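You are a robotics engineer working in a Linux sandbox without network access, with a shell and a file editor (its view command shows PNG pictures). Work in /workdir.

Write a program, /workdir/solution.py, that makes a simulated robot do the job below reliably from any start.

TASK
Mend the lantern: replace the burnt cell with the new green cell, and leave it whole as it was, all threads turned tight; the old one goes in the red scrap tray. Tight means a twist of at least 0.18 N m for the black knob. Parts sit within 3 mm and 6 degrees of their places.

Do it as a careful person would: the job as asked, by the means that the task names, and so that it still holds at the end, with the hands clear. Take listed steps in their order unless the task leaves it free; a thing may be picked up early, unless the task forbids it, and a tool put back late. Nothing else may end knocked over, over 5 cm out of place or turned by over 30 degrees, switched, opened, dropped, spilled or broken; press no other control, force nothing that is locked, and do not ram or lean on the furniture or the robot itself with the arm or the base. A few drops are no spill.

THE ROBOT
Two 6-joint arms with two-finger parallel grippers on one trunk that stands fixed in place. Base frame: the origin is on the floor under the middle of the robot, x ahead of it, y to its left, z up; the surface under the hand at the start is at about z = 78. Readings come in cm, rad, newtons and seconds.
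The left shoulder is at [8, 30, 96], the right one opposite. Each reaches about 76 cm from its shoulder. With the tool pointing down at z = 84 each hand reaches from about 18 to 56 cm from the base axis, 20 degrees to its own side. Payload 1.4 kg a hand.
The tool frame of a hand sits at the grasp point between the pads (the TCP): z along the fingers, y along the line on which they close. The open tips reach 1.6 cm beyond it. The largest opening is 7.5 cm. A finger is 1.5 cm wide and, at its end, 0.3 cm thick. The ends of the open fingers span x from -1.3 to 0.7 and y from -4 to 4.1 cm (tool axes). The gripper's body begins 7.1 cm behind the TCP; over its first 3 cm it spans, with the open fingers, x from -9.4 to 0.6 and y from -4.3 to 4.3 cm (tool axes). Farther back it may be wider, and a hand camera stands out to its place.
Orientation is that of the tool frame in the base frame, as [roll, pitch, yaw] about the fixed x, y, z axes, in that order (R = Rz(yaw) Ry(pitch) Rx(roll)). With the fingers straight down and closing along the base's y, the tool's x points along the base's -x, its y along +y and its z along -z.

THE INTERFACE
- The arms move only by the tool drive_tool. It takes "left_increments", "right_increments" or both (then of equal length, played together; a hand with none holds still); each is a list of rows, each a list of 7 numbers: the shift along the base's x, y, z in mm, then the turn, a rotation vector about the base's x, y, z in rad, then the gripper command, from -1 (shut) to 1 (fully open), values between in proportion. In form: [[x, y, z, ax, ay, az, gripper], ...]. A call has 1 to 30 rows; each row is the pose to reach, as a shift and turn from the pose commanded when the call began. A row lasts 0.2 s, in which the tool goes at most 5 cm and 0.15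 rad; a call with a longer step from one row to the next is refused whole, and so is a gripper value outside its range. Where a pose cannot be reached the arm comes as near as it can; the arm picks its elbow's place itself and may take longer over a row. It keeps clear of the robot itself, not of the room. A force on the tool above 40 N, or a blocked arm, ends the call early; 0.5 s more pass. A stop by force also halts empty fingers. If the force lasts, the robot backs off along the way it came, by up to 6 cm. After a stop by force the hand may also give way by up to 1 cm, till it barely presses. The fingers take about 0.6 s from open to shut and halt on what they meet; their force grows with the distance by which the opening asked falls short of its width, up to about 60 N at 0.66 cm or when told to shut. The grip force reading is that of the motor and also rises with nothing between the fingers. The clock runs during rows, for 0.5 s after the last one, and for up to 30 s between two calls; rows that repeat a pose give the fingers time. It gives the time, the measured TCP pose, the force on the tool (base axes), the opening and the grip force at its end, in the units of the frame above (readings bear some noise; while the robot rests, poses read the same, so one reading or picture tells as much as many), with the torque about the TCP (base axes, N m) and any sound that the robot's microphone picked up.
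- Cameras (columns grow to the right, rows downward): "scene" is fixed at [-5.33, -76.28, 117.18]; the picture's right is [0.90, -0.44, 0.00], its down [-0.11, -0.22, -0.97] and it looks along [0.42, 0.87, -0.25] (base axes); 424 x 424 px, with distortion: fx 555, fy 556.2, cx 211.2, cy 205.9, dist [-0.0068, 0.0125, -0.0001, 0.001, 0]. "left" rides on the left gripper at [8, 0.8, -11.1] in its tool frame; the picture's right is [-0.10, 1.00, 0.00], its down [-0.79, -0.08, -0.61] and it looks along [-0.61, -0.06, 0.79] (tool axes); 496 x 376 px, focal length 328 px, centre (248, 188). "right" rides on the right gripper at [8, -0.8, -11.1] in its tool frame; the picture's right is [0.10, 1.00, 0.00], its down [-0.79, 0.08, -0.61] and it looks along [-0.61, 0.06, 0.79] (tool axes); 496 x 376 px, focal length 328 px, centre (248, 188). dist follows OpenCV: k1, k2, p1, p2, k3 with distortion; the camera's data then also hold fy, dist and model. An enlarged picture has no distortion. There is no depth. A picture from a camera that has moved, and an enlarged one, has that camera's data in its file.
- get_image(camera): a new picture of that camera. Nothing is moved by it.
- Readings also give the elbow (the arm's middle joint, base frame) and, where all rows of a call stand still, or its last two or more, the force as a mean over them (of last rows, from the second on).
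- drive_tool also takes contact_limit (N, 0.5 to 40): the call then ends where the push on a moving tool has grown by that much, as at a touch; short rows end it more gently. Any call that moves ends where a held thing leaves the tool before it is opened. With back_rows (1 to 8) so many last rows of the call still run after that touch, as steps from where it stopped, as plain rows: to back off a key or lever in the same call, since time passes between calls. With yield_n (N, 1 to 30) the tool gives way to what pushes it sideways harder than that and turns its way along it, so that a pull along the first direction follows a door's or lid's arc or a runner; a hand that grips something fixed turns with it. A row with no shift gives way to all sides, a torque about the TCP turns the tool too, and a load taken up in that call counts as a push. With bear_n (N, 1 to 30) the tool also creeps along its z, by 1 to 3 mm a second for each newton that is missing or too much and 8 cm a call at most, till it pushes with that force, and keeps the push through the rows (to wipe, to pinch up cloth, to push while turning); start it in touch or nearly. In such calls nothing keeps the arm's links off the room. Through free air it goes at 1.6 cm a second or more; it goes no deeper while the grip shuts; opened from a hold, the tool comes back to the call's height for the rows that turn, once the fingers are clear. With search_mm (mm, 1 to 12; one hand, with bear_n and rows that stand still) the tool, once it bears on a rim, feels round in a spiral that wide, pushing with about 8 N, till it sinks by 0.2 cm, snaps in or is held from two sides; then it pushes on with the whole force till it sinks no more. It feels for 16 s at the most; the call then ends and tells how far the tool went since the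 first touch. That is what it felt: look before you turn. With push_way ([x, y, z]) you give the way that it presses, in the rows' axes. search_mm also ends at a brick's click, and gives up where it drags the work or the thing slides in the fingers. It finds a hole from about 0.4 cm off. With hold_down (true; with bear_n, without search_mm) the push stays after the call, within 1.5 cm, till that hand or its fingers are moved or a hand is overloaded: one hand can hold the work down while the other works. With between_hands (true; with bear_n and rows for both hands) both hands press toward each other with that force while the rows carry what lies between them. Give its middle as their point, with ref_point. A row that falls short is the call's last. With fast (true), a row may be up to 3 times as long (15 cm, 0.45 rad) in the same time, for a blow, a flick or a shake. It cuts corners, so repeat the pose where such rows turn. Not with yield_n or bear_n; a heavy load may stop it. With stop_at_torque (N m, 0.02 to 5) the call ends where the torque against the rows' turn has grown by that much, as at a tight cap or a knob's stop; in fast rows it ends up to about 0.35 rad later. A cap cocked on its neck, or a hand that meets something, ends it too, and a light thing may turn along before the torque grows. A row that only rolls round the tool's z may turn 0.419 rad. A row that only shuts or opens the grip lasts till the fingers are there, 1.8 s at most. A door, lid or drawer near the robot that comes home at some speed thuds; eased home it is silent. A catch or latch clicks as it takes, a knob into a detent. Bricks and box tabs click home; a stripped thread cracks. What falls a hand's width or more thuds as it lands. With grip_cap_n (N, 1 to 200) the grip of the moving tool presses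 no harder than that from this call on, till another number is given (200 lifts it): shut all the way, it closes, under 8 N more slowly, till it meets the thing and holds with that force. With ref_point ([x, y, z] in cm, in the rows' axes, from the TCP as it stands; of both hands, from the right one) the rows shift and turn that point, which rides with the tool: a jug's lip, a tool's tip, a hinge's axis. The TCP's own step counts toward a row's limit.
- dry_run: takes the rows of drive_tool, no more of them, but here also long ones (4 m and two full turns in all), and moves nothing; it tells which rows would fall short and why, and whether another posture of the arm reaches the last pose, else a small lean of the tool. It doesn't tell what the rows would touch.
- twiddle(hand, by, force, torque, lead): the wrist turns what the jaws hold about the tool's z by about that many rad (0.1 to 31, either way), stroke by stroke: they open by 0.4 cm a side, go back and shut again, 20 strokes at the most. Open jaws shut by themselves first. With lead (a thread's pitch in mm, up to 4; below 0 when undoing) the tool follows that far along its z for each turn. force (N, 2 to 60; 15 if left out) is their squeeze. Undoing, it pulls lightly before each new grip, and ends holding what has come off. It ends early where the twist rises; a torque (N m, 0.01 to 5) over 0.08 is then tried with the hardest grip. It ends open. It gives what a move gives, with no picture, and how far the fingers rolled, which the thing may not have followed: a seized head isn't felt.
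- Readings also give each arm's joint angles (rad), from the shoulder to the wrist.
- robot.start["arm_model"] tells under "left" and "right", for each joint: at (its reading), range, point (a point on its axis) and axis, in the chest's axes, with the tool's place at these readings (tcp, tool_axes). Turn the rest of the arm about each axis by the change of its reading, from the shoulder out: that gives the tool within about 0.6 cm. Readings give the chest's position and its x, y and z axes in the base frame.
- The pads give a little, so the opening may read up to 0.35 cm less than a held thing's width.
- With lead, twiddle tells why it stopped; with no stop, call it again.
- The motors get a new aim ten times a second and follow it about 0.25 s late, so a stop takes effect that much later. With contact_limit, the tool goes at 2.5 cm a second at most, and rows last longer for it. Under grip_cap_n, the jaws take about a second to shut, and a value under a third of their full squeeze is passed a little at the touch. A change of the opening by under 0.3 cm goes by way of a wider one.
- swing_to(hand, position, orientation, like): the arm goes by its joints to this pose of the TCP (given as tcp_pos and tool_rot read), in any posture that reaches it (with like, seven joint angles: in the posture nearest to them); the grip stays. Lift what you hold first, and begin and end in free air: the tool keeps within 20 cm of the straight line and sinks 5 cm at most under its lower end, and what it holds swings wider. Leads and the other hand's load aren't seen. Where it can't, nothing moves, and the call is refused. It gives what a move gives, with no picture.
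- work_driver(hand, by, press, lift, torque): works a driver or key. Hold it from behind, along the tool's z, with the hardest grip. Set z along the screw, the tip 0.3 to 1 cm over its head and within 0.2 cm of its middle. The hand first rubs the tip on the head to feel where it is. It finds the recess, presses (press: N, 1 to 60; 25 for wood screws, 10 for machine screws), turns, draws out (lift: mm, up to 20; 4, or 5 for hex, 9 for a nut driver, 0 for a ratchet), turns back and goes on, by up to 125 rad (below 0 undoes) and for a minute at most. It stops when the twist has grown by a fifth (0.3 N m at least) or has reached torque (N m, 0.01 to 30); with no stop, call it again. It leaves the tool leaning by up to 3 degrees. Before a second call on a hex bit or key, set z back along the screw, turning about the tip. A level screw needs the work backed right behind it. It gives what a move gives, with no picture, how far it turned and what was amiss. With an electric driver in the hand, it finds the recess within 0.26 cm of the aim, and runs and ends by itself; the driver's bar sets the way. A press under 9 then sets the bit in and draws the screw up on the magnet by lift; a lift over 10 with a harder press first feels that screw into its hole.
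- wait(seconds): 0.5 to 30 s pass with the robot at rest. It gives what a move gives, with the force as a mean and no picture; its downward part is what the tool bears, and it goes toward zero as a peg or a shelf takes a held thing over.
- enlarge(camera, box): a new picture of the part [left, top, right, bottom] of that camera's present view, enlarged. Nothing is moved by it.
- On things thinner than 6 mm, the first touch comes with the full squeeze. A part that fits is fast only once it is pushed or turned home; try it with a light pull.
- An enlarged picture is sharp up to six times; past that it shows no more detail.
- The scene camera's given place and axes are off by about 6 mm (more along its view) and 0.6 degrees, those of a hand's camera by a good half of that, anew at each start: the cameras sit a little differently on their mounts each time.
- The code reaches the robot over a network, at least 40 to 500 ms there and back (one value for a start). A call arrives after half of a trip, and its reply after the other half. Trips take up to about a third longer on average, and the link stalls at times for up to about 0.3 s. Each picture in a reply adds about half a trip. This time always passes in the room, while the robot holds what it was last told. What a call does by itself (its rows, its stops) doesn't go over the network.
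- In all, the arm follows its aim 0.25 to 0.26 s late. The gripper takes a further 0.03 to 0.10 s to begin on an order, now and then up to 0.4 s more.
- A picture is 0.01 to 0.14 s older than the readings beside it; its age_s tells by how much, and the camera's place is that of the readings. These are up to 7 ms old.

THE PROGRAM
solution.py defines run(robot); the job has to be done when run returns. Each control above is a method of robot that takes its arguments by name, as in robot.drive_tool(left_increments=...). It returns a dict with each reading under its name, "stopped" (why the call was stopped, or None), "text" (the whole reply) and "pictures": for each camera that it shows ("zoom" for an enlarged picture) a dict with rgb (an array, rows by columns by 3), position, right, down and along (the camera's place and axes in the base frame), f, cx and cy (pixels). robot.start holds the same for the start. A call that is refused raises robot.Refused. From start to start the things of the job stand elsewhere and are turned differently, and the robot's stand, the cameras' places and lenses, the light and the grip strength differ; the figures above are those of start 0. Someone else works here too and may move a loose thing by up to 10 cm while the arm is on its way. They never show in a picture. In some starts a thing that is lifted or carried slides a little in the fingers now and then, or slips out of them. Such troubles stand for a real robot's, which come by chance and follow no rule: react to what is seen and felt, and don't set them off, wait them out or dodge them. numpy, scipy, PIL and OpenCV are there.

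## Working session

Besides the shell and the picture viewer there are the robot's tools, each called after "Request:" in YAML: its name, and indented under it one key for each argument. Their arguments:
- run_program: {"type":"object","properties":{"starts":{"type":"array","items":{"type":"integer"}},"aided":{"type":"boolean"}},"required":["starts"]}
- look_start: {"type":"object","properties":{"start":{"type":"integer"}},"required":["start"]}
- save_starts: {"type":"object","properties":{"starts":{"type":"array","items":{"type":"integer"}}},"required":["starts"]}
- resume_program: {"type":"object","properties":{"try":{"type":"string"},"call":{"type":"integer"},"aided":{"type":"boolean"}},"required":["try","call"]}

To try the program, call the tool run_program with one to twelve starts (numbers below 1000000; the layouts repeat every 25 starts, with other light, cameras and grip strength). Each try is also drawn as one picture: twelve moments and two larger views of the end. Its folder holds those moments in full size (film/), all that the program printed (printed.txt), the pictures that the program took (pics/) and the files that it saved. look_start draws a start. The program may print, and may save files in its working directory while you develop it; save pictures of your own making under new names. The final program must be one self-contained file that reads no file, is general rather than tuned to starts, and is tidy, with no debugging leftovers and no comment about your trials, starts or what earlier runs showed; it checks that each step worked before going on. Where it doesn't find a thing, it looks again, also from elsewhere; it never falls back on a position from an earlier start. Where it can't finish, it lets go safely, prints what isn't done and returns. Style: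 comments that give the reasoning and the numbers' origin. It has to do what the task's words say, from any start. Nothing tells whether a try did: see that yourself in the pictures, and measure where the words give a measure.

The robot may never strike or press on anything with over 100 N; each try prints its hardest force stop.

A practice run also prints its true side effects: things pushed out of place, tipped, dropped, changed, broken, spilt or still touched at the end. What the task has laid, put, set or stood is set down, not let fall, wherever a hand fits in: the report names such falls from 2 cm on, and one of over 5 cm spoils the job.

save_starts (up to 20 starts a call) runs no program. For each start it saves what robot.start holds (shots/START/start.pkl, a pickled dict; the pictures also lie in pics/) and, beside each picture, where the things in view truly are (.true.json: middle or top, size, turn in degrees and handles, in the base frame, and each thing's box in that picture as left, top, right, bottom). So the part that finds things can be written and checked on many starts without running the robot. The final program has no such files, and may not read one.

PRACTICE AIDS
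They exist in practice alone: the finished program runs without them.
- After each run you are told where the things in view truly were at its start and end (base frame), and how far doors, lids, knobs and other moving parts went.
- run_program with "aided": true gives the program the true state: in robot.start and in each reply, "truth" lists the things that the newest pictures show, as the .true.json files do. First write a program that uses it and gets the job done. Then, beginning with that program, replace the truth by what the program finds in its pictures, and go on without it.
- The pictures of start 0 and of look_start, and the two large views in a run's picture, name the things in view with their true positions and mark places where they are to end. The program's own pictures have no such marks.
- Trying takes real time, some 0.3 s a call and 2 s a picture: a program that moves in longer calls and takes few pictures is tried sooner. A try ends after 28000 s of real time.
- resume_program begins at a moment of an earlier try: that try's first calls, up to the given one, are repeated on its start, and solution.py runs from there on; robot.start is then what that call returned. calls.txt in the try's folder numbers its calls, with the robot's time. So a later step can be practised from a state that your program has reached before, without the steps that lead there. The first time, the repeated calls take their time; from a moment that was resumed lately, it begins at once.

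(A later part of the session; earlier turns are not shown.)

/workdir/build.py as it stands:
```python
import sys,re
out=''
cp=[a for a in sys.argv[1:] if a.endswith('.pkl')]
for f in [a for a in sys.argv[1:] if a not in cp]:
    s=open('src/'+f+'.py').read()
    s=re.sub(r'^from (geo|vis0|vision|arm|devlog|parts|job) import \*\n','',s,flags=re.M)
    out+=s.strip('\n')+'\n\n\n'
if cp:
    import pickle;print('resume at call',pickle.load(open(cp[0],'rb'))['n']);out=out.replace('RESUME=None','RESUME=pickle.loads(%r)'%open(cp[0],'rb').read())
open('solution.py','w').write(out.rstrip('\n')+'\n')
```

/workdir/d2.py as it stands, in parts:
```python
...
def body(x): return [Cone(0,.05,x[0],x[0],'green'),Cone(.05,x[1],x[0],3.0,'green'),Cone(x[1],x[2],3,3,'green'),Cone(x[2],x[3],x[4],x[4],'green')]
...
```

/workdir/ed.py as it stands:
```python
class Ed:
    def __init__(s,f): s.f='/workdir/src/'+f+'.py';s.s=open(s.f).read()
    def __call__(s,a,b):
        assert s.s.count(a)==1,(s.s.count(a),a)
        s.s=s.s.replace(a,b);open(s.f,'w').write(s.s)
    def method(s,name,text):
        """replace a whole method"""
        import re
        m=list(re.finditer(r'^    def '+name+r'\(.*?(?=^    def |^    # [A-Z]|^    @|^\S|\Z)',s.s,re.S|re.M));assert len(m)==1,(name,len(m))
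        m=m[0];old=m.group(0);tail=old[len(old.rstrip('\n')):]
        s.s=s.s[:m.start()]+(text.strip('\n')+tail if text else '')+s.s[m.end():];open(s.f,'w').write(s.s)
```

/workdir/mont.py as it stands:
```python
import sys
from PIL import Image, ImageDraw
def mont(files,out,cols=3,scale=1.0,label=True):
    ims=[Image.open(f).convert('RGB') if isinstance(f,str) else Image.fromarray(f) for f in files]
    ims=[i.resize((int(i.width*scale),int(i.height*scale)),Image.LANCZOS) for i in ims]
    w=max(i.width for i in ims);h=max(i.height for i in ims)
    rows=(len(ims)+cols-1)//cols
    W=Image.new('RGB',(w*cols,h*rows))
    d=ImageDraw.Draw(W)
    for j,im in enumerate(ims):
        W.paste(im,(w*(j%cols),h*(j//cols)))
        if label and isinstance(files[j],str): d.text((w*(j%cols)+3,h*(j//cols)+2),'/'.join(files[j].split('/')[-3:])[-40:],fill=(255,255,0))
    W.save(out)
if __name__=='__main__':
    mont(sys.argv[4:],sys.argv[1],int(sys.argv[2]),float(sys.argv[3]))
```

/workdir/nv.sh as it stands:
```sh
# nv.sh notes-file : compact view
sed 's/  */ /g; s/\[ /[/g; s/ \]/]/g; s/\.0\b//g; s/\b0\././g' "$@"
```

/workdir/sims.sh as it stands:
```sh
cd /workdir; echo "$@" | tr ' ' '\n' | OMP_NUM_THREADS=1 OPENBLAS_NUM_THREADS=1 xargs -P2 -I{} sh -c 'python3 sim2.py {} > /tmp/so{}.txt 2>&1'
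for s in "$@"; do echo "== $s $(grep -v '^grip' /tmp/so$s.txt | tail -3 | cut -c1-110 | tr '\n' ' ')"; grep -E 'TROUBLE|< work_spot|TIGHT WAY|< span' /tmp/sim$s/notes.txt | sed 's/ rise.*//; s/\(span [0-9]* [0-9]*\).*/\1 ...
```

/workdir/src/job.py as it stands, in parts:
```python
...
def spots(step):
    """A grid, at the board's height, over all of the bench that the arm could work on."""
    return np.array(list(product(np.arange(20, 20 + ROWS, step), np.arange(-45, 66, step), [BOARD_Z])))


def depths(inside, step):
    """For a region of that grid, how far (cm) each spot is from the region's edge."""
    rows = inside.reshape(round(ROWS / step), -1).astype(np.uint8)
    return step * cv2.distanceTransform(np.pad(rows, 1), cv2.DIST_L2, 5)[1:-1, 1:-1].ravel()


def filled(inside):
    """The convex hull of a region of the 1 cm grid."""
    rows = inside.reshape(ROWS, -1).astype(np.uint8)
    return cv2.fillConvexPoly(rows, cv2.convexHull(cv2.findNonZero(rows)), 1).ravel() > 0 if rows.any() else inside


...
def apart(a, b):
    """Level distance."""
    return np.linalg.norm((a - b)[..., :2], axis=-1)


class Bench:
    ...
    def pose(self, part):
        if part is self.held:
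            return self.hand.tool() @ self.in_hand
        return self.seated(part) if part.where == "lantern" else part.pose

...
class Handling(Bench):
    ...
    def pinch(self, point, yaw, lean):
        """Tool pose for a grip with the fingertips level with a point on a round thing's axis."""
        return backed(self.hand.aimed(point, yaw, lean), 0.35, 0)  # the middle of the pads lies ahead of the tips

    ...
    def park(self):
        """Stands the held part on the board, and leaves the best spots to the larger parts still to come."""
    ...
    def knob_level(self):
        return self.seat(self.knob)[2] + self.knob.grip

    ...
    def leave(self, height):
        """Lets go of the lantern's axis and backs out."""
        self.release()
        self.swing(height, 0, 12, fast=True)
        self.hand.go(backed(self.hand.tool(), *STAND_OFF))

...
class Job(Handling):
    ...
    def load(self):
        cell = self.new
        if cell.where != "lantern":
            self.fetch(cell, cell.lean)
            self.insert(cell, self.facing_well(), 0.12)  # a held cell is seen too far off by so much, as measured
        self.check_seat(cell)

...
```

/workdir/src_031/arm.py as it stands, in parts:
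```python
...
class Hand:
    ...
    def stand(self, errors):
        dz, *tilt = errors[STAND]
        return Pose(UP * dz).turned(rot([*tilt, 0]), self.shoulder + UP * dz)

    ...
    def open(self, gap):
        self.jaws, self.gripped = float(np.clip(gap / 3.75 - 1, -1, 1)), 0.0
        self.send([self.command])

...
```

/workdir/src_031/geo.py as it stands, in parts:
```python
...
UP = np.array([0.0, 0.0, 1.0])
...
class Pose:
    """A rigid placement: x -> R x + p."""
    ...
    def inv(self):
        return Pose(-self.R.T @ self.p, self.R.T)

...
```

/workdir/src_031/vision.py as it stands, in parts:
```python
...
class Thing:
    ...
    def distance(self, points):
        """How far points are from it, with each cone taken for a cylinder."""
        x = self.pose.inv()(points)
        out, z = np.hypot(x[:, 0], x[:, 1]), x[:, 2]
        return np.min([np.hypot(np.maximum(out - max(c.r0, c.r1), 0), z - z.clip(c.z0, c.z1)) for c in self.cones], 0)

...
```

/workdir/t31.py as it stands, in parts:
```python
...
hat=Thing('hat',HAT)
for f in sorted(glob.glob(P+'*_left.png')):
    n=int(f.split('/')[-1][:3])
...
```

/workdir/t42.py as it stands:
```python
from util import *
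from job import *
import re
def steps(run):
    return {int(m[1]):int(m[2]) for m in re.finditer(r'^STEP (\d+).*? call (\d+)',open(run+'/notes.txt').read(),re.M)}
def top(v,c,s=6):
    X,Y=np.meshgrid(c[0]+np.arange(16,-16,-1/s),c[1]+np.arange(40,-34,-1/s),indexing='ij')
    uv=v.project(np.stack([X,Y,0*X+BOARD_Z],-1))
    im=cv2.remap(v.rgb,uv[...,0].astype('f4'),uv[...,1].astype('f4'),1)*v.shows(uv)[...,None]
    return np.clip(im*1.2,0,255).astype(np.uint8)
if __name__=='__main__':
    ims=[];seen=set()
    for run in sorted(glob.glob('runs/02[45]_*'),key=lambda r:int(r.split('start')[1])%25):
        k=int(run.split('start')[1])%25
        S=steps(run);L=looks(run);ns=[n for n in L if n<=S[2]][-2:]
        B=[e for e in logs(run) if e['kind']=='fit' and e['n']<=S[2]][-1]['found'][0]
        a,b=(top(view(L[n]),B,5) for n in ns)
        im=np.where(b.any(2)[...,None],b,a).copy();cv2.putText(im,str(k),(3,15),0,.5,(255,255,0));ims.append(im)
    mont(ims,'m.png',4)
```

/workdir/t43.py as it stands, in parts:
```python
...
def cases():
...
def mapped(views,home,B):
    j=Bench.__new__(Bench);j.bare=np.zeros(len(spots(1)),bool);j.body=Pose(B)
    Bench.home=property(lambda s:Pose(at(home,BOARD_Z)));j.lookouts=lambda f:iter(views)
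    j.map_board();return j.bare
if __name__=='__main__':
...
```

View /workdir/runs/031_start410/film.png

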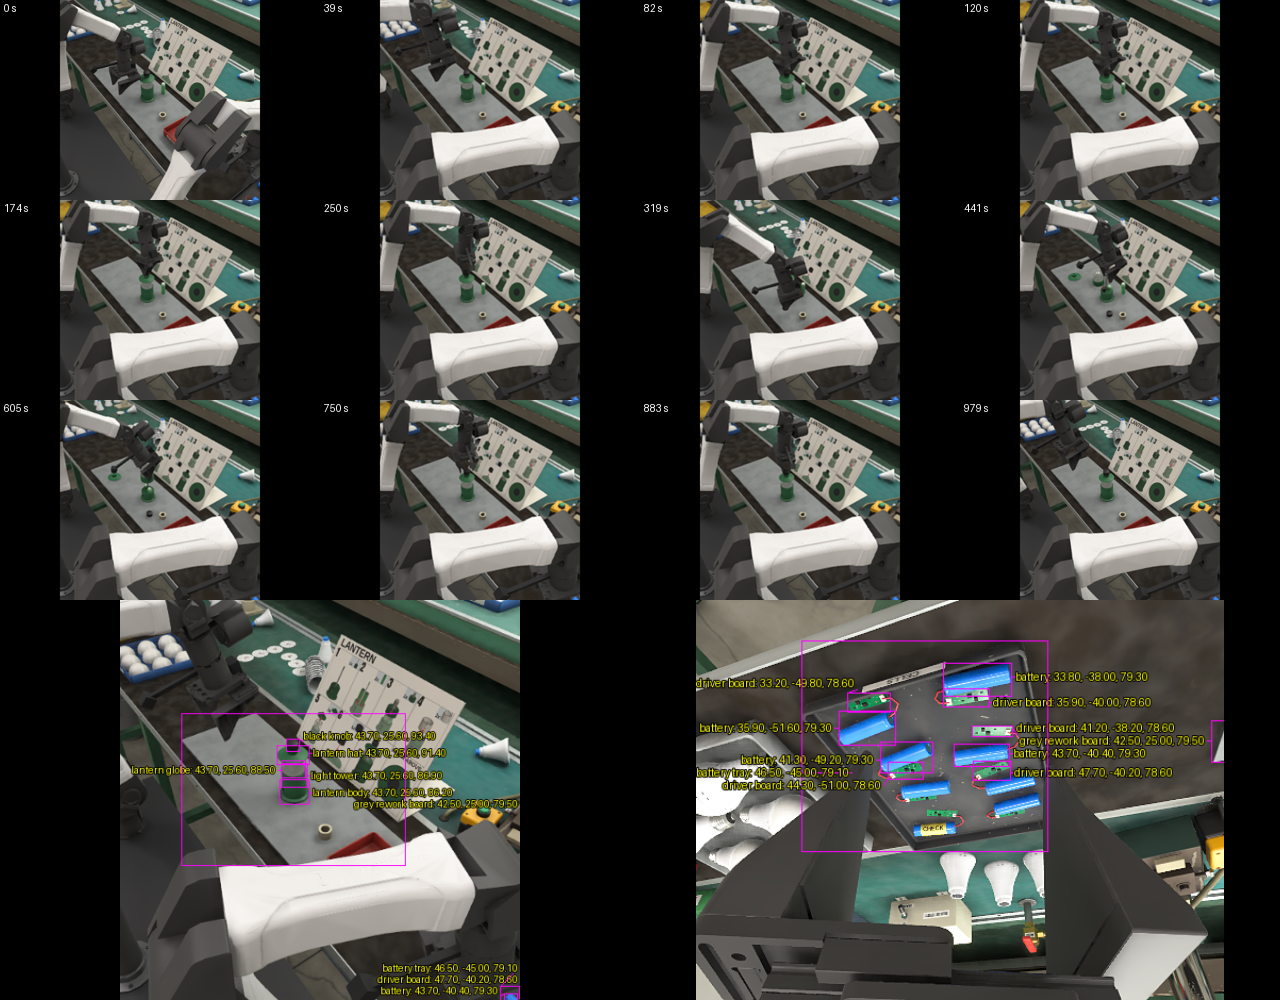

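```bash
cd /workdir; ls runs/031_start418/film; sed -n '1,6p;200,206p' runs/031_start418/calls.txt | cut -c1-200; cat tight.py | cut -c1-200; ls runs/031_start418/pics | grep png | tr '\n' ' ' | sed 's/_left.png//g; s/.png//g' | cut -c1-900
```

```text
00_0s.png
01_37s.png
02_76s.png
03_115s.png
04_164s.png
05_247s.png
06_308s.png
07_425s.png
08_584s.png
09_722s.png
10_849s.png
11_968s.png
1 3.2 s drive_tool
2 3.3 s get_image
3 5.7 s drive_tool
4 8.2 s drive_tool
5 8.2 s get_image
6 11.1 s drive_tool
200 376.0 s enlarge
201 376.3 s get_image
202 378.3 s drive_tool
203 380.9 s drive_tool
204 381.7 s drive_tool
205 382.6 s drive_tool
206 386.1 s drive_tool
"""degrees past the seat, from the logged truth"""
import sys,re,glob
for d in sorted(glob.glob(f'runs/{sys.argv[1]}_start*')):
    L=open(d+'/notes.txt').read().split('\n');i=[k for k,l in enumerate(L) if l.startswith('STEP') and ' screw ' in l]
    if not i: continue
    rel=[];T=[]
    for l in L[i[0]+1:]:
        if l.startswith('STEP'): break
        K=re.search(r'K [\d.]+ [-\d.]+ ([\d.]+) y(-?\d+)',l);B=re.search(r'B [\d.]+ [-\d.]+ [\d.]+ y(-?\d+)',l)
        if B: b=int(B[1])
        if K and '= rel' in l: rel.append((float(K[1]),int(K[2])-b))
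        m=re.search(r' P 27 .*Tz (\S+)',l)
        if m: T.append(float(m[1]))
    on=[r for r in rel if 93<r[0]<94.5]
    if on: print(d[-8:],'placed',on[0],'end',on[-1],'past',(on[0][1]-on[-1][1]+180)%360-180,'T',T[-5:])
000 000_right 000_scene 002 006 009 011 014 016 019 021 024 026 028 032 036 051 053 056 058 061 063 066 069 073 085 096 106 117 126 134 142 150 158 166 174 182 190 198 205 211_zoom 213_zoom 214 221 223 226 228 235_zoom 237_zoom 238 245 247 250 252 259_zoom 261_zoom 262 268 270 271_zoom 275 278 290 291_zoom 293 295 298 300 307_zoom 309 311_zoom 312 318 322 324 328_zoom 330_zoom 331 333 335 339 346 348 351 354 366 369 371 376_zoom 378_zoom 379 382 384 390 396 399 401 407_zoom 409_zoom 410 412 414 417 423 427 429 434_zoom 436_zoom 437 439 441 446_zoom 454 460 469 477 485 492 500 507 515 524 531 539 546 555 563 574 584 586 589 593 605 
```

```bash
cd /workdir; python3 - <<'EOF'
from util import *
def red(f):
    a=np.array(Image.open(f).convert('RGB')).astype(float);return np.mean(a[...,0]>2*a[...,1]+20)
fs=sorted(glob.glob('runs/031_start410/pics/*_left.png'));R=[(f,red(f)) for f in fs]
big=[f for f,r in R if r>.05];print([f[-12:-9] for f in big])
d='runs/031_start418/pics/'
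mont(big[-1:]+[d+n+'_left.png' for n in '026 069 293 298 309 312 318 322'.split()],'m.png',3)
EOF
```

```text
['185', '268', '282', '285', '291']
```

View /workdir/m.png

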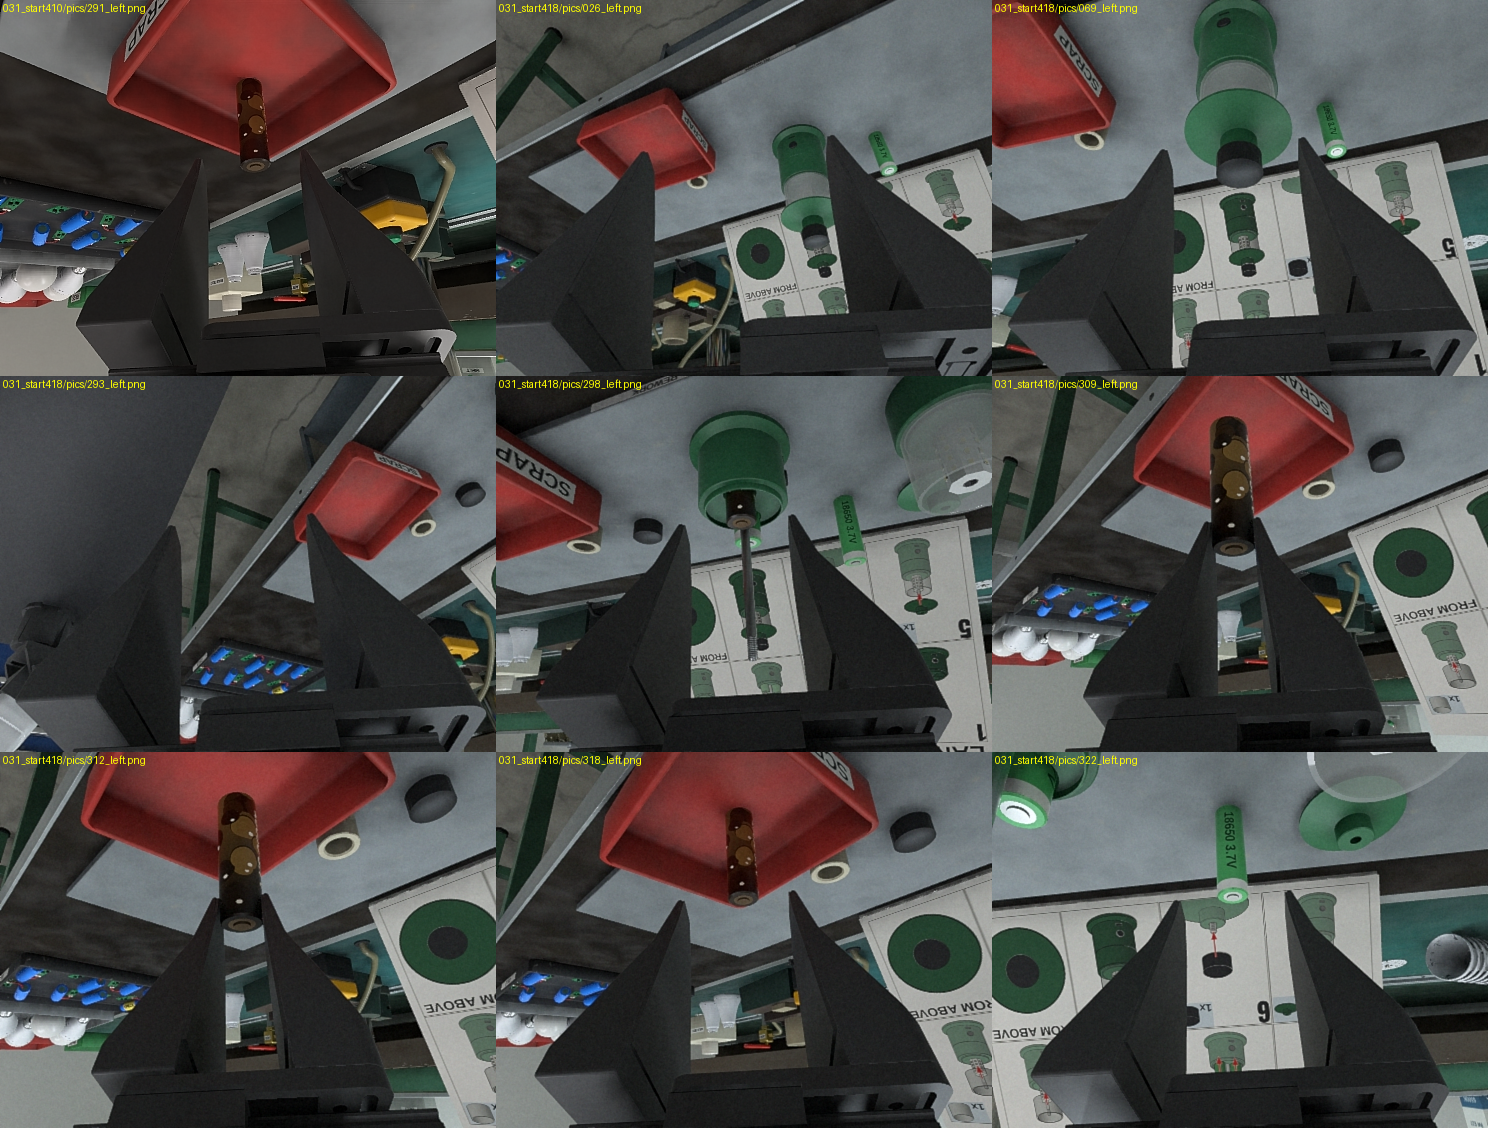

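```bash
cd /workdir; d=runs/031_start418/pics; python3 mont.py m.png 3 1 $d/214_left.png $d/221_left.png $d/295_left.png $d/437_left.png $d/439_left.png $d/441_left.png; python3 - <<'EOF'
import json
for n in '214 221 437 439 441'.split(): print(n,json.load(open(f'/workdir/runs/031_start418/pics/{n}_left.json'))['position'])
EOF
grep -h "tray" runs/025_start193/notes.txt runs/024_start168/notes.txt 2>/dev/null | grep -o "tray [0-9][^|]*" | uniq | head; ls runs | grep -E "start(18|43|68|93|118|143|168|193|318)$"
```

```text
214 [37.68, 16.76, 94.2]
221 [34.9, 18.17, 93.39]
437 [26.06, 27.51, 105.86]
439 [28.84, 26.89, 105.37]
441 [32.11, 25.83, 104.94]
tray 38.3 3.4 80.5 y176
tray 38.3 3.4 80.5 y176 
tray 38.3 3.4 80.5 y176
tray 38.3 3.4 80.5 y176 
tray 38.3 3.4 80.5 y176
tray 38.4 3.4 80.5 y176
018_start68
021_start143
024_start168
027_start318
```

View /workdir/m.png

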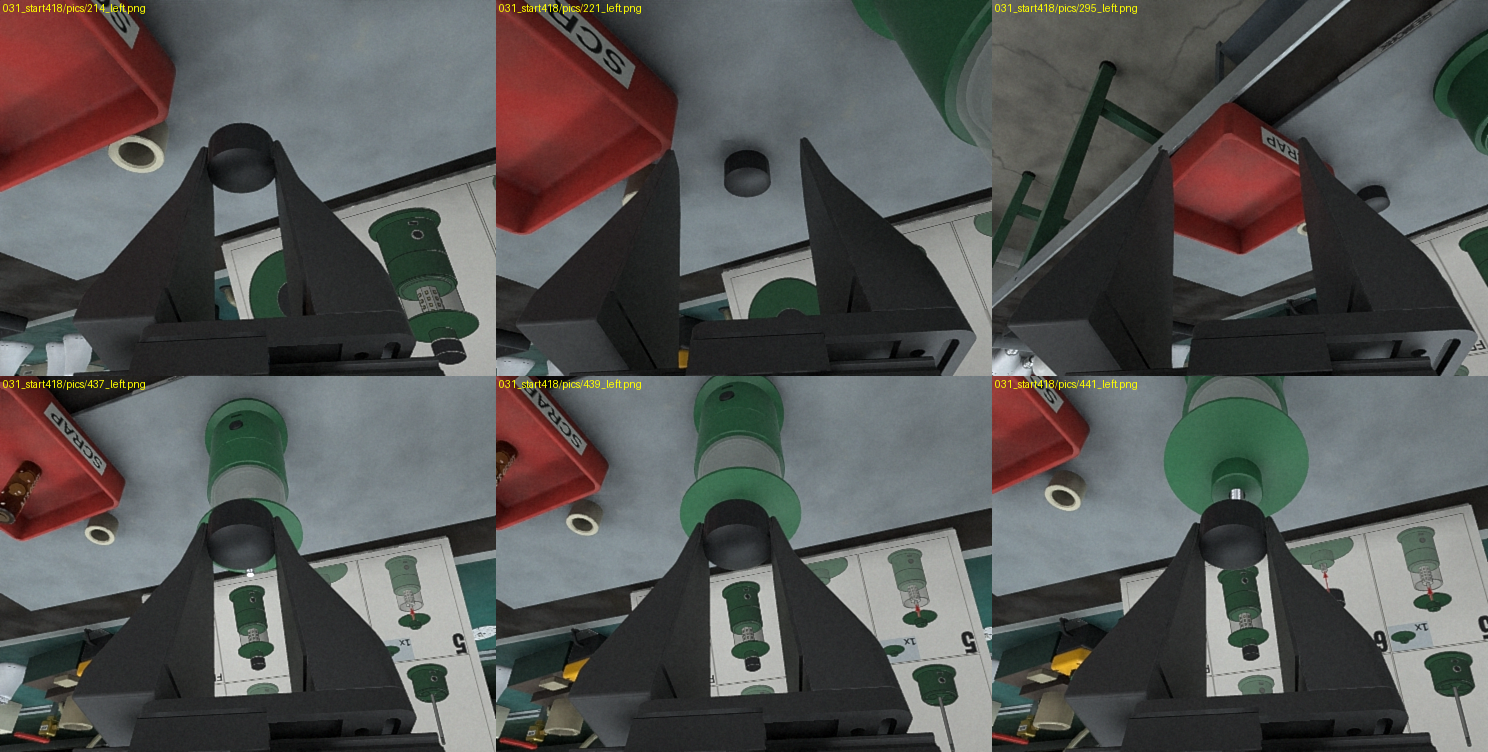

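```bash
cd /workdir; cat > e20.py <<'EOF'
from ed import Ed
r=Ed('job')
r('''        for thing in things:
            good &= thing.distance(feet)''','''        # The fingers come and go from the shoulder's side, and for 3 cm they are lower than the tray's rim.
        lanes = feet + 3 * (shoulder - feet) / apart(feet, shoulder)[:, None]
        clutter = feet[filled(self.bare) & ~self.bare]
        good[good] = apart(lanes[good, None], clutter).min(1, initial=np.inf) > part.opening / 2 + 0.7 + margin
        for thing in things:
            good &= thing.distance(feet)''')
r('''                    self.leave(self.knob_level())
                    self.undone = 0.0
''','''                    self.tightness = hand.twist
                    self.leave(self.knob_level())
                    self.undone = 0.0
''')
r('''        self.jolted = False  # whether there has been trouble since the globe was last on its seat for sure
''','''        self.jolted = False  # whether there has been trouble since the globe was last on its seat for sure
        self.tightness = None  # the twist that was read when the knob was left
''')
r('''    print("The lantern is mended.")''','''    print(f"The lantern is mended. The twist on its knob read {job.tightness:.2f} N m.")''')
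EOF
python3 e20.py; cat > t46.py <<'EOF'
import sys
from t43 import *
import job as JB
def plan(run,bare):
    R=pickle.load(open(run+'/cp_4.pkl','rb'));R['start']['pictures']['left']['rgb']=np.zeros((376,496,3),np.uint8)
    j=JB.Job(types.SimpleNamespace(start=R['start']));P={p.name:p for p in j.parts}
    for o,d in[(j.hand,R['hand']),(j,R['job'])]+list(zip(j.parts,R['parts'])):
        for k,v in d.items(): setattr(o,k,(v[1],Pose(*v[2:])) if v[0]=='A' else Pose(*v[1:]) if v[0]=='P' else P[v[1]] if v[0]=='N' else v[1])
    j.bare=bare.copy();out=[];M=[0];fs=j.free_spot
    def free_spot(p,l,t,m): M[0]=m;return fs(p,l,t,m)
    def set_down(foot,where):
        j.held.pose,j.held.where,j.held=Pose(foot),where,None;out.append((foot[:2].astype(int).tolist(),M[0]));j.bare&=apart(spots(1),foot)>1.5
    j.free_spot=free_spot;j.set_down=set_down;j.see_part=lambda *a:0;j.map_board=lambda *a:0
    for part in (j.knob,j.hat,j.tower):
        tool=j.pinch(j.pose(part)(UP*part.grip),0,part.lean);j.in_hand=tool.inv()@j.pose(part);j.held,j.lean,part.where=part,part.lean,'hand'
        try: j.park()
        except Trouble: out.append('NONE');break
    return j.body.p[:2].round().tolist(),out
last={}
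for name,views,home,B in cases(): last[name[:-2]]=mapped(views,home,B)
for name,bare in sorted(last.items(),key=lambda x:int(x[0][4:])%25):
    print(int(name[4:])%25,name,*plan('runs/'+name.replace('_','_start'),bare))
EOF
python3 t46.py | sed 's/, /,/g; s/\.0//g' | cut -c1-100
```

```text
0 024_150 [40,14] [([36,44],1.5),([45,40],1.5),([45,27],1.5)]
1 025_176 [44,25] [([39,14],1.5),([37,48],1.5),([45,38],1.5)]
1 028_301 [44,25] [([39,14],1.5),([39,49],1.5),([45,38],1.5)]
1 030_301 [44,25] [([39,14],1.5),([39,49],1.5),([45,38],1.5)]
2 024_152 [43,27] [([49,38],0.7),([41,16],0.7),([41,42],1.5)]
2 028_302 [43,27] [([41,16],0.7),([45,38],0.7),([53,43],0.7)]
3 025_178 [38,20] [([32,9],1.5),([39,44],1.5),([43,32],1.5)]
3 028_303 [38,19] [([32,9],1.5),([43,44],1.5),([43,31],1.5)]
4 024_154 [43,29] [([51,45],1.5),([50,17],1.5),([42,42],1.5)]
4 028_304 [42,29] [([39,8],1.5),([51,16],1.5),([42,42],1.5)]
5 024_155 [40,22] [([37,11],1.5),([47,10],1.5),([46,34],1.5)]
5 030_305 [41,22] [([37,0],1.5),([46,10],1.5),([45,34],1.5)]
6 025_181 [43,26] [([39,15],1.5),([38,48],1.5),([46,38],1.5)]
6 028_306 [43,26] [([39,15],1.5),([38,53],1.5),([45,39],1.5)]
6 030_306 [43,26] [([39,15],1.5),([38,48],1.5),([46,38],1.5)]
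7 025_182 [43,24] [([37,43],1.5),([48,43],1.5),([36,14],1.5)]
7 028_307 [43,24] [([37,43],1.5),([48,43],1.5),([36,14],1.5)]
8 025_183 [43,20] [([37,10],1.5),([36,38],1.5),([47,32],1.5)]
8 030_308 [43,20] [([35,11],1.5),([43,44],1.5),([47,32],1.5)]
9 024_159 [43,29] [([52,18],0.7),([44,13],1.5),([50,40],1.5)]
10 025_185 [43,26] [([38,15],1.5),([37,49],1.5),([45,39],1.5)]
10 030_310 [43,26] [([39,15],1.5),([37,47],1.5),([46,38],1.5)]
11 024_161 [42,27] [([49,6],1.5),([44,14],1.5),([46,39],1.5)]
11 028_311 [42,27] [([51,10],1.5),([42,13],1.5),([46,39],1.5)]
12 025_187 [43,24] [([39,14],1.5),([37,47],1.5),([45,37],1.5)]
12 028_312 [43,25] [([39,14],1.5),([37,47],1.5),([45,37],1.5)]
13 025_188 [38,10] [([43,45],1.5),([43,34],1.5),([44,21],1.5)]
14 024_164 [42,27] [([40,51],1.5),([47,15],1.5),([45,40],1.5)]
14 030_314 [42,27] [([39,15],1.5),([50,13],1.5),([46,39],1.5)]
15 024_165 [44,30] [([50,41],0.7),([51,20],0.7),([42,40],0.7)]
16 025_191 [36,10] [([38,29],1.5),([35,-4],1.5),([44,20],1.5)]
16 028_316 [36,10] [([38,30],1.5),([35,-3],1.5),([45,20],1.5)]
17 025_192 [39,19] [([47,38],1.5),([39,33],1.5),([32,9],1.5)]
18 024_168 [43,22] [([53,36],0.7),([50,12],0.7),([45,40],1.5)]
19 024_169 [41,17] [([38,4],1.5),([48,43],1.5),([44,31],1.5)]
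19 028_319 [42,17] [([38,-3],1.5),([48,41],1.5),([42,30],1.5)]
19 030_319 [41,17] [([38,40],1.5),([48,41],1.5),([42,30],1.5)]
20 024_170 [44,29] [([51,11],1.5),([43,16],1.5),([44,42],1.5)]
20 028_320 [44,29] [([49,7],1.5),([46,16],1.5),([44,42],1.5)]
21 025_196 [38,16] [([50,39],1.5),([39,38],1.5),([45,27],1.5)]
22 025_197 [42,27] [([39,50],1.5),([42,13],1.5),([45,39],1.5)]
22 030_322 [41,22] [([51,30],0.7),([43,33],0.7),([51,41],1.5)]
23 028_323 [42,27] [([38,-1],1.5),([42,13],1.5),([46,39],1.5)]
24 024_174 [41,27] [([51,9],1.5),([43,14],1.5),([46,39],1.5)]
```

```bash
cd /workdir; python3 t46.py > /tmp/lane.txt; cp src/job.py /tmp/job_lane.py; sed -i 's/> part.opening \/ 2 + 0.7 + margin/> -1/' src/job.py; python3 t46.py > /tmp/nolane.txt; cp /tmp/job_lane.py src/job.py; diff /tmp/nolane.txt /tmp/lane.txt | grep '^[<>]' | sort -k2,3 -s -n | sed 's/, /,/g; s/\.0//g' | cut -c1-90; grep -c "0\.7" /tmp/lane.txt /tmp/nolane.txt
```

```text
< 0 024_150 [40,14] [([31,7],1.5),([45,40],1.5),([45,27],1.5)]
> 0 024_150 [40,14] [([36,44],1.5),([45,40],1.5),([45,27],1.5)]
< 4 028_304 [42,29] [([39,8],1.5),([50,16],1.5),([42,42],1.5)]
> 4 028_304 [42,29] [([39,8],1.5),([51,16],1.5),([42,42],1.5)]
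< 6 025_181 [43,26] [([39,15],1.5),([37,47],1.5),([46,38],1.5)]
< 6 028_306 [43,26] [([39,15],1.5),([37,49],1.5),([45,39],1.5)]
< 6 030_306 [43,26] [([39,15],1.5),([37,47],1.5),([46,38],1.5)]
> 6 025_181 [43,26] [([39,15],1.5),([38,48],1.5),([46,38],1.5)]
> 6 028_306 [43,26] [([39,15],1.5),([38,53],1.5),([45,39],1.5)]
> 6 030_306 [43,26] [([39,15],1.5),([38,48],1.5),([46,38],1.5)]
< 8 030_308 [43,20] [([35,11],1.5),([36,38],1.5),([47,32],1.5)]
> 8 030_308 [43,20] [([35,11],1.5),([43,44],1.5),([47,32],1.5)]
< 9 024_159 [43,29] [([40,44],1.5),([49,41],1.5),([43,16],1.5)]
> 9 024_159 [43,29] [([52,18],0.7),([44,13],1.5),([50,40],1.5)]
< 13 025_188 [38,10] [([29,-8],1.5),([43,34],1.5),([44,21],1.5)]
> 13 025_188 [38,10] [([43,45],1.5),([43,34],1.5),([44,21],1.5)]
< 16 025_191 [36,10] [([35,24],1.5),([35,-4],1.5),([44,20],1.5)]
< 16 028_316 [36,10] [([35,25],1.5),([35,-3],1.5),([45,20],1.5)]
> 16 025_191 [36,10] [([38,29],1.5),([35,-4],1.5),([44,20],1.5)]
> 16 028_316 [36,10] [([38,30],1.5),([35,-3],1.5),([45,20],1.5)]
< 17 025_192 [39,19] [([45,5],1.5),([44,32],1.5),([32,9],1.5)]
> 17 025_192 [39,19] [([47,38],1.5),([39,33],1.5),([32,9],1.5)]
< 18 024_168 [43,22] [([49,37],0.7),([50,12],0.7),([42,43],1.5)]
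> 18 024_168 [43,22] [([53,36],0.7),([50,12],0.7),([45,40],1.5)]
< 19 024_169 [41,17] [([38,4],1.5),([44,43],1.5),([42,30],1.5)]
> 19 024_169 [41,17] [([38,4],1.5),([48,43],1.5),([44,31],1.5)]
< 20 028_320 [44,29] [([51,10],1.5),([43,15],1.5),([44,42],1.5)]
> 20 028_320 [44,29] [([49,7],1.5),([46,16],1.5),([44,42],1.5)]
< 21 025_196 [38,16] [([35,30],1.5),([44,40],1.5),([45,27],1.5)]
> 21 025_196 [38,16] [([50,39],1.5),([39,38],1.5),([45,27],1.5)]
< 23 028_323 [42,27] [([38,50],1.5),([42,13],1.5),([46,39],1.5)]
> 23 028_323 [42,27] [([38,-1],1.5),([42,13],1.5),([46,39],1.5)]
/tmp/lane.txt:6
/tmp/nolane.txt:5
```

```bash
cd /workdir; cat > e21.py <<'EOF'
from ed import Ed
r=Ed('job')
r('''        self.bare = np.zeros(len(spots(1)), bool)
''','''        self.bare, self.fittings = np.zeros((2, len(spots(1))), bool)  # of the board; fittings: tray and ring
''')
r('''            self.bare |= shown & (np.abs(green) < 0.06) & (np.abs(warm) < 0.06) & (dark < 0.22)
''','''            self.bare |= shown & (np.abs(green) < 0.06) & (np.abs(warm) < 0.06) & (dark < 0.22)
            self.fittings |= shown & (warm > 0.1)
''')
r('''        self.bare[:] = False
''','''        self.bare[:] = self.fittings[:] = False
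''')
r('''        self.bare &= patches == np.bincount(patches[near], minlength=1).argmax()
''','''        self.bare &= patches == np.bincount(patches[near], minlength=1).argmax()
        self.fittings &= ~self.bare & (depths(filled(self.bare), 1) > 1)
''')
r('''        lanes = feet + 3 * (shoulder - feet) / apart(feet, shoulder)[:, None]
        clutter = feet[filled(self.bare) & ~self.bare]
        good[good] = apart(lanes[good, None], clutter).min(1, initial=np.inf) > part.opening / 2 + 0.7 + margin
''','''        lanes = feet + 3 * (shoulder - feet) / apart(feet, shoulder)[:, None]
        good &= apart(lanes[:, None], feet[self.fittings]).min(1, initial=np.inf) > part.opening / 2 + 1 + margin
''')
EOF
python3 e21.py; sed -i 's/j.bare=np.zeros(len(spots(1)),bool);/j.bare,j.fittings=np.zeros((2,len(spots(1))),bool);/; s/j.map_board();return j.bare/j.map_board();return (j.bare,j.fittings)/' t43.py; sed -i 's/j.bare=bare.copy();/j.bare,j.fittings=bare[0].copy(),bare[1];/' t46.py; python3 t46.py > /tmp/lane.txt;  diff /tmp/nolane.txt /tmp/lane.txt | grep '^[<>]' | sort -k2,3 -s -n | sed 's/, /,/g; s/\.0//g' | cut -c1-90; grep -c "0\.7" /tmp/lane.txt /tmp/nolane.txt; cat > t47.py <<'EOF'
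from t43 import *
ims=[];seen=set()
for name,views,home,B in list(cases())[::-1]:
    k=int(name[4:-2])%25
    if k in seen or k not in (1,2,4,9,13,15,18,21,22): continue
    seen.add(k);bare,fit=mapped(views,home,B)
    a,b=(top(v,home,7) for v in views);im=np.where(b.any(2)[...,None],b,a).copy()
    for m,c in((~bare,(255,0,255)),(fit,(0,255,255))):
        for p in spots(1)[m]: cv2.circle(im,(int((home[1]+40-p[1])*7),int((home[0]+16-p[0])*7)),1,c,-1)
    cv2.putText(im,name,(3,15),0,.5,(255,255,0));ims.append(im)
mont(ims,'m.png',3)
EOF
python3 t47.py
```

```text
< 17 025_192 [39,19] [([45,5],1.5),([44,32],1.5),([32,9],1.5)]
> 17 025_192 [39,19] [([47,38],1.5),([39,33],1.5),([32,9],1.5)]
/tmp/lane.txt:5
/tmp/nolane.txt:5
```

View /workdir/m.png

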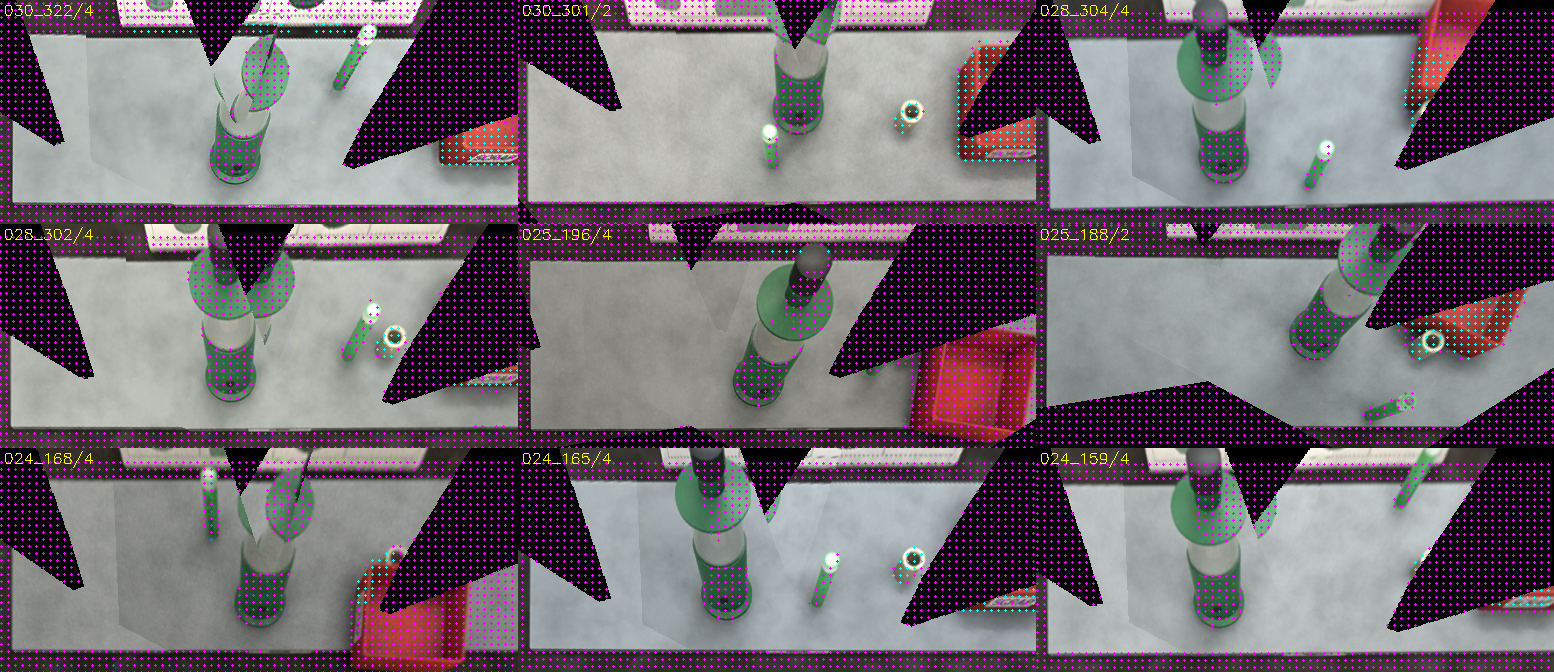

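```bash
cd /workdir; cat > e22.py <<'EOF'
from ed import Ed
r=Ed('job')
r('''            self.fittings |= shown & (warm > 0.1)
''','''            self.fittings |= shown & (warm > 0.1) & (dark < 0.22)
''')
r('''        self.fittings &= ~self.bare & (depths(filled(self.bare), 1) > 1)
''','''        self.fittings &= ~self.bare
''')
r('''        self.bare, self.fittings = np.zeros((2, len(spots(1))), bool)  # of the board; fittings: tray and ring
''','''        # Where the board is bare, and where the tray and the ring on it stand.
        self.bare, self.fittings = np.zeros((2, len(spots(1))), bool)
''')
EOF
python3 e22.py; python3 t46.py > /tmp/lane.txt;  diff /tmp/nolane.txt /tmp/lane.txt | grep '^[<>]' | sort -k2,3 -s -n | sed 's/, /,/g; s/\.0//g' | cut -c1-90; python3 t47.py
```

```text
< 17 025_192 [39,19] [([45,5],1.5),([44,32],1.5),([32,9],1.5)]
> 17 025_192 [39,19] [([47,38],1.5),([39,33],1.5),([32,9],1.5)]
```

View /workdir/m.png

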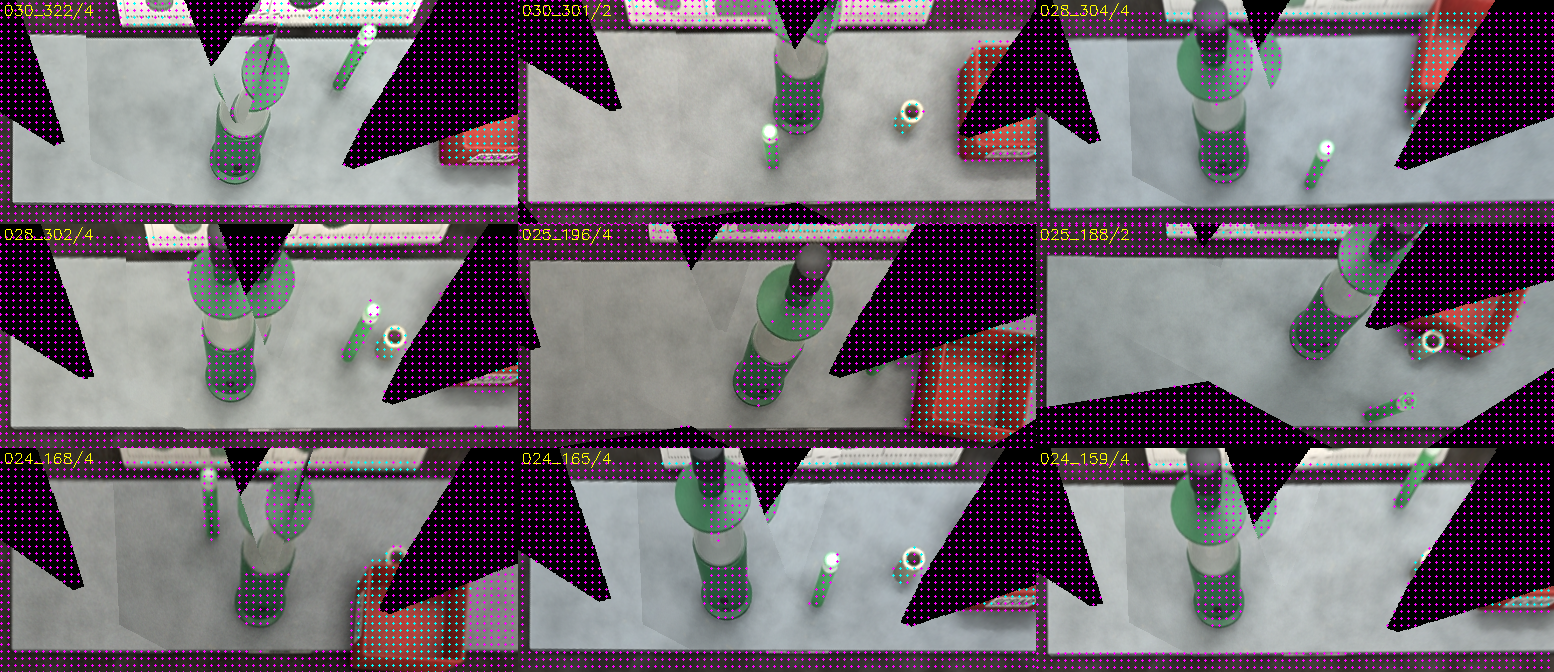

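```bash
cd /workdir; cmp solution.py final_031.py && echo "solution.py is the validated 031 file"; diff src_031/job.py src/job.py; diff -rq src_031 src | grep -v pycache
```

```text
solution.py is the validated 031 file
89c89,90
<         self.bare = np.zeros(len(spots(1)), bool)
---
>         # Where the board is bare, and where the tray and the ring on it stand.
>         self.bare, self.fittings = np.zeros((2, len(spots(1))), bool)
434a436
>             self.fittings |= shown & (warm > 0.1) & (dark < 0.22)
437c439
<         self.bare[:] = False
---
>         self.bare[:] = self.fittings[:] = False
443a446
>         self.fittings &= ~self.bare
584a588,590
>         # The fingers come and go from the shoulder's side, and for 3 cm they are lower than the tray's rim.
>         lanes = feet + 3 * (shoulder - feet) / apart(feet, shoulder)[:, None]
>         good &= apart(lanes[:, None], feet[self.fittings]).min(1, initial=np.inf) > part.opening / 2 + 1 + margin
792a799
>         self.tightness = None  # the twist that was read when the knob was left
1061a1069
>                     self.tightness = hand.twist
1181c1189
<     print("The lantern is mended.")
---
>     print(f"The lantern is mended. The twist on its knob read {job.tightness:.2f} N m.")
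Files src_031/job.py and src/job.py differ
```

```bash
cd /workdir; cat > e23.py <<'EOF'
from ed import Ed
r=Ed('job')
r('''            self.fittings |= shown & (warm > 0.1) & (dark < 0.22)
''','''            # The bench is as warm as the ring, but dark; the tray is far warmer than both, even in shade.
            self.fittings |= shown & (warm > np.where(dark < 0.22, 0.1, 0.6))
''')
EOF
python3 e23.py; python3 t46.py > /tmp/lane.txt;  diff /tmp/nolane.txt /tmp/lane.txt | grep '^[<>]' | sort -k2,3 -s -n | sed 's/, /,/g; s/\.0//g' | cut -c1-90; grep -c NONE /tmp/lane.txt; python3 build.py geo vision parts arm job dev; sh sims.sh 18 17 | cut -c1-400; python3 build.py geo vision parts arm job; python3 lint.py; cp solution.py final_032.py; rm -rf src_032; cp -r src src_032
```

```text
< 17 025_192 [39,19] [([45,5],1.5),([44,32],1.5),([32,9],1.5)]
> 17 025_192 [39,19] [([47,38],1.5),([39,33],1.5),([32,9],1.5)]
0
== 18 The lantern is mended. The twist on its knob read 0.55 N m. t 1491.8 cpu 62 turns -0.07 [{'name': 'black knob', 'centre': [48.4, 20.0, 92.6], 'yaw': 0}, {'name': 'lantern 
 < work_spot [43. 22. 78.8]; < span 60 15; < span 80 15; < span 85 15; ## TROUBLE the light tower doesn't go in; < span 80 15; ## TROUBLE the hat doesn't go in; < span 80 15; ## TROUBLE the hat doesn't go in; < span 80 15; ## TROUBLE the hat doesn't go in; < span 80 15; < span 60 15;
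== 17 The lantern is mended. The twist on its knob read 0.53 N m. t 1421.0 cpu 61 turns -0.07 [{'name': 'black knob', 'centre': [38.5, 20.0, 92.6], 'yaw': 0}, {'name': 'lantern 
 < span 80 15; ## TROUBLE the light tower doesn't go in; < span 80 15; ## TROUBLE the hat doesn't go in; < span 80 15; ## TROUBLE the hat doesn't go in; < span 75 15; ## TROUBLE the hat doesn't go in; < span 75 15; < span 80 15;
lines 1914 long [] trailing []
unused def run
[]
3
```

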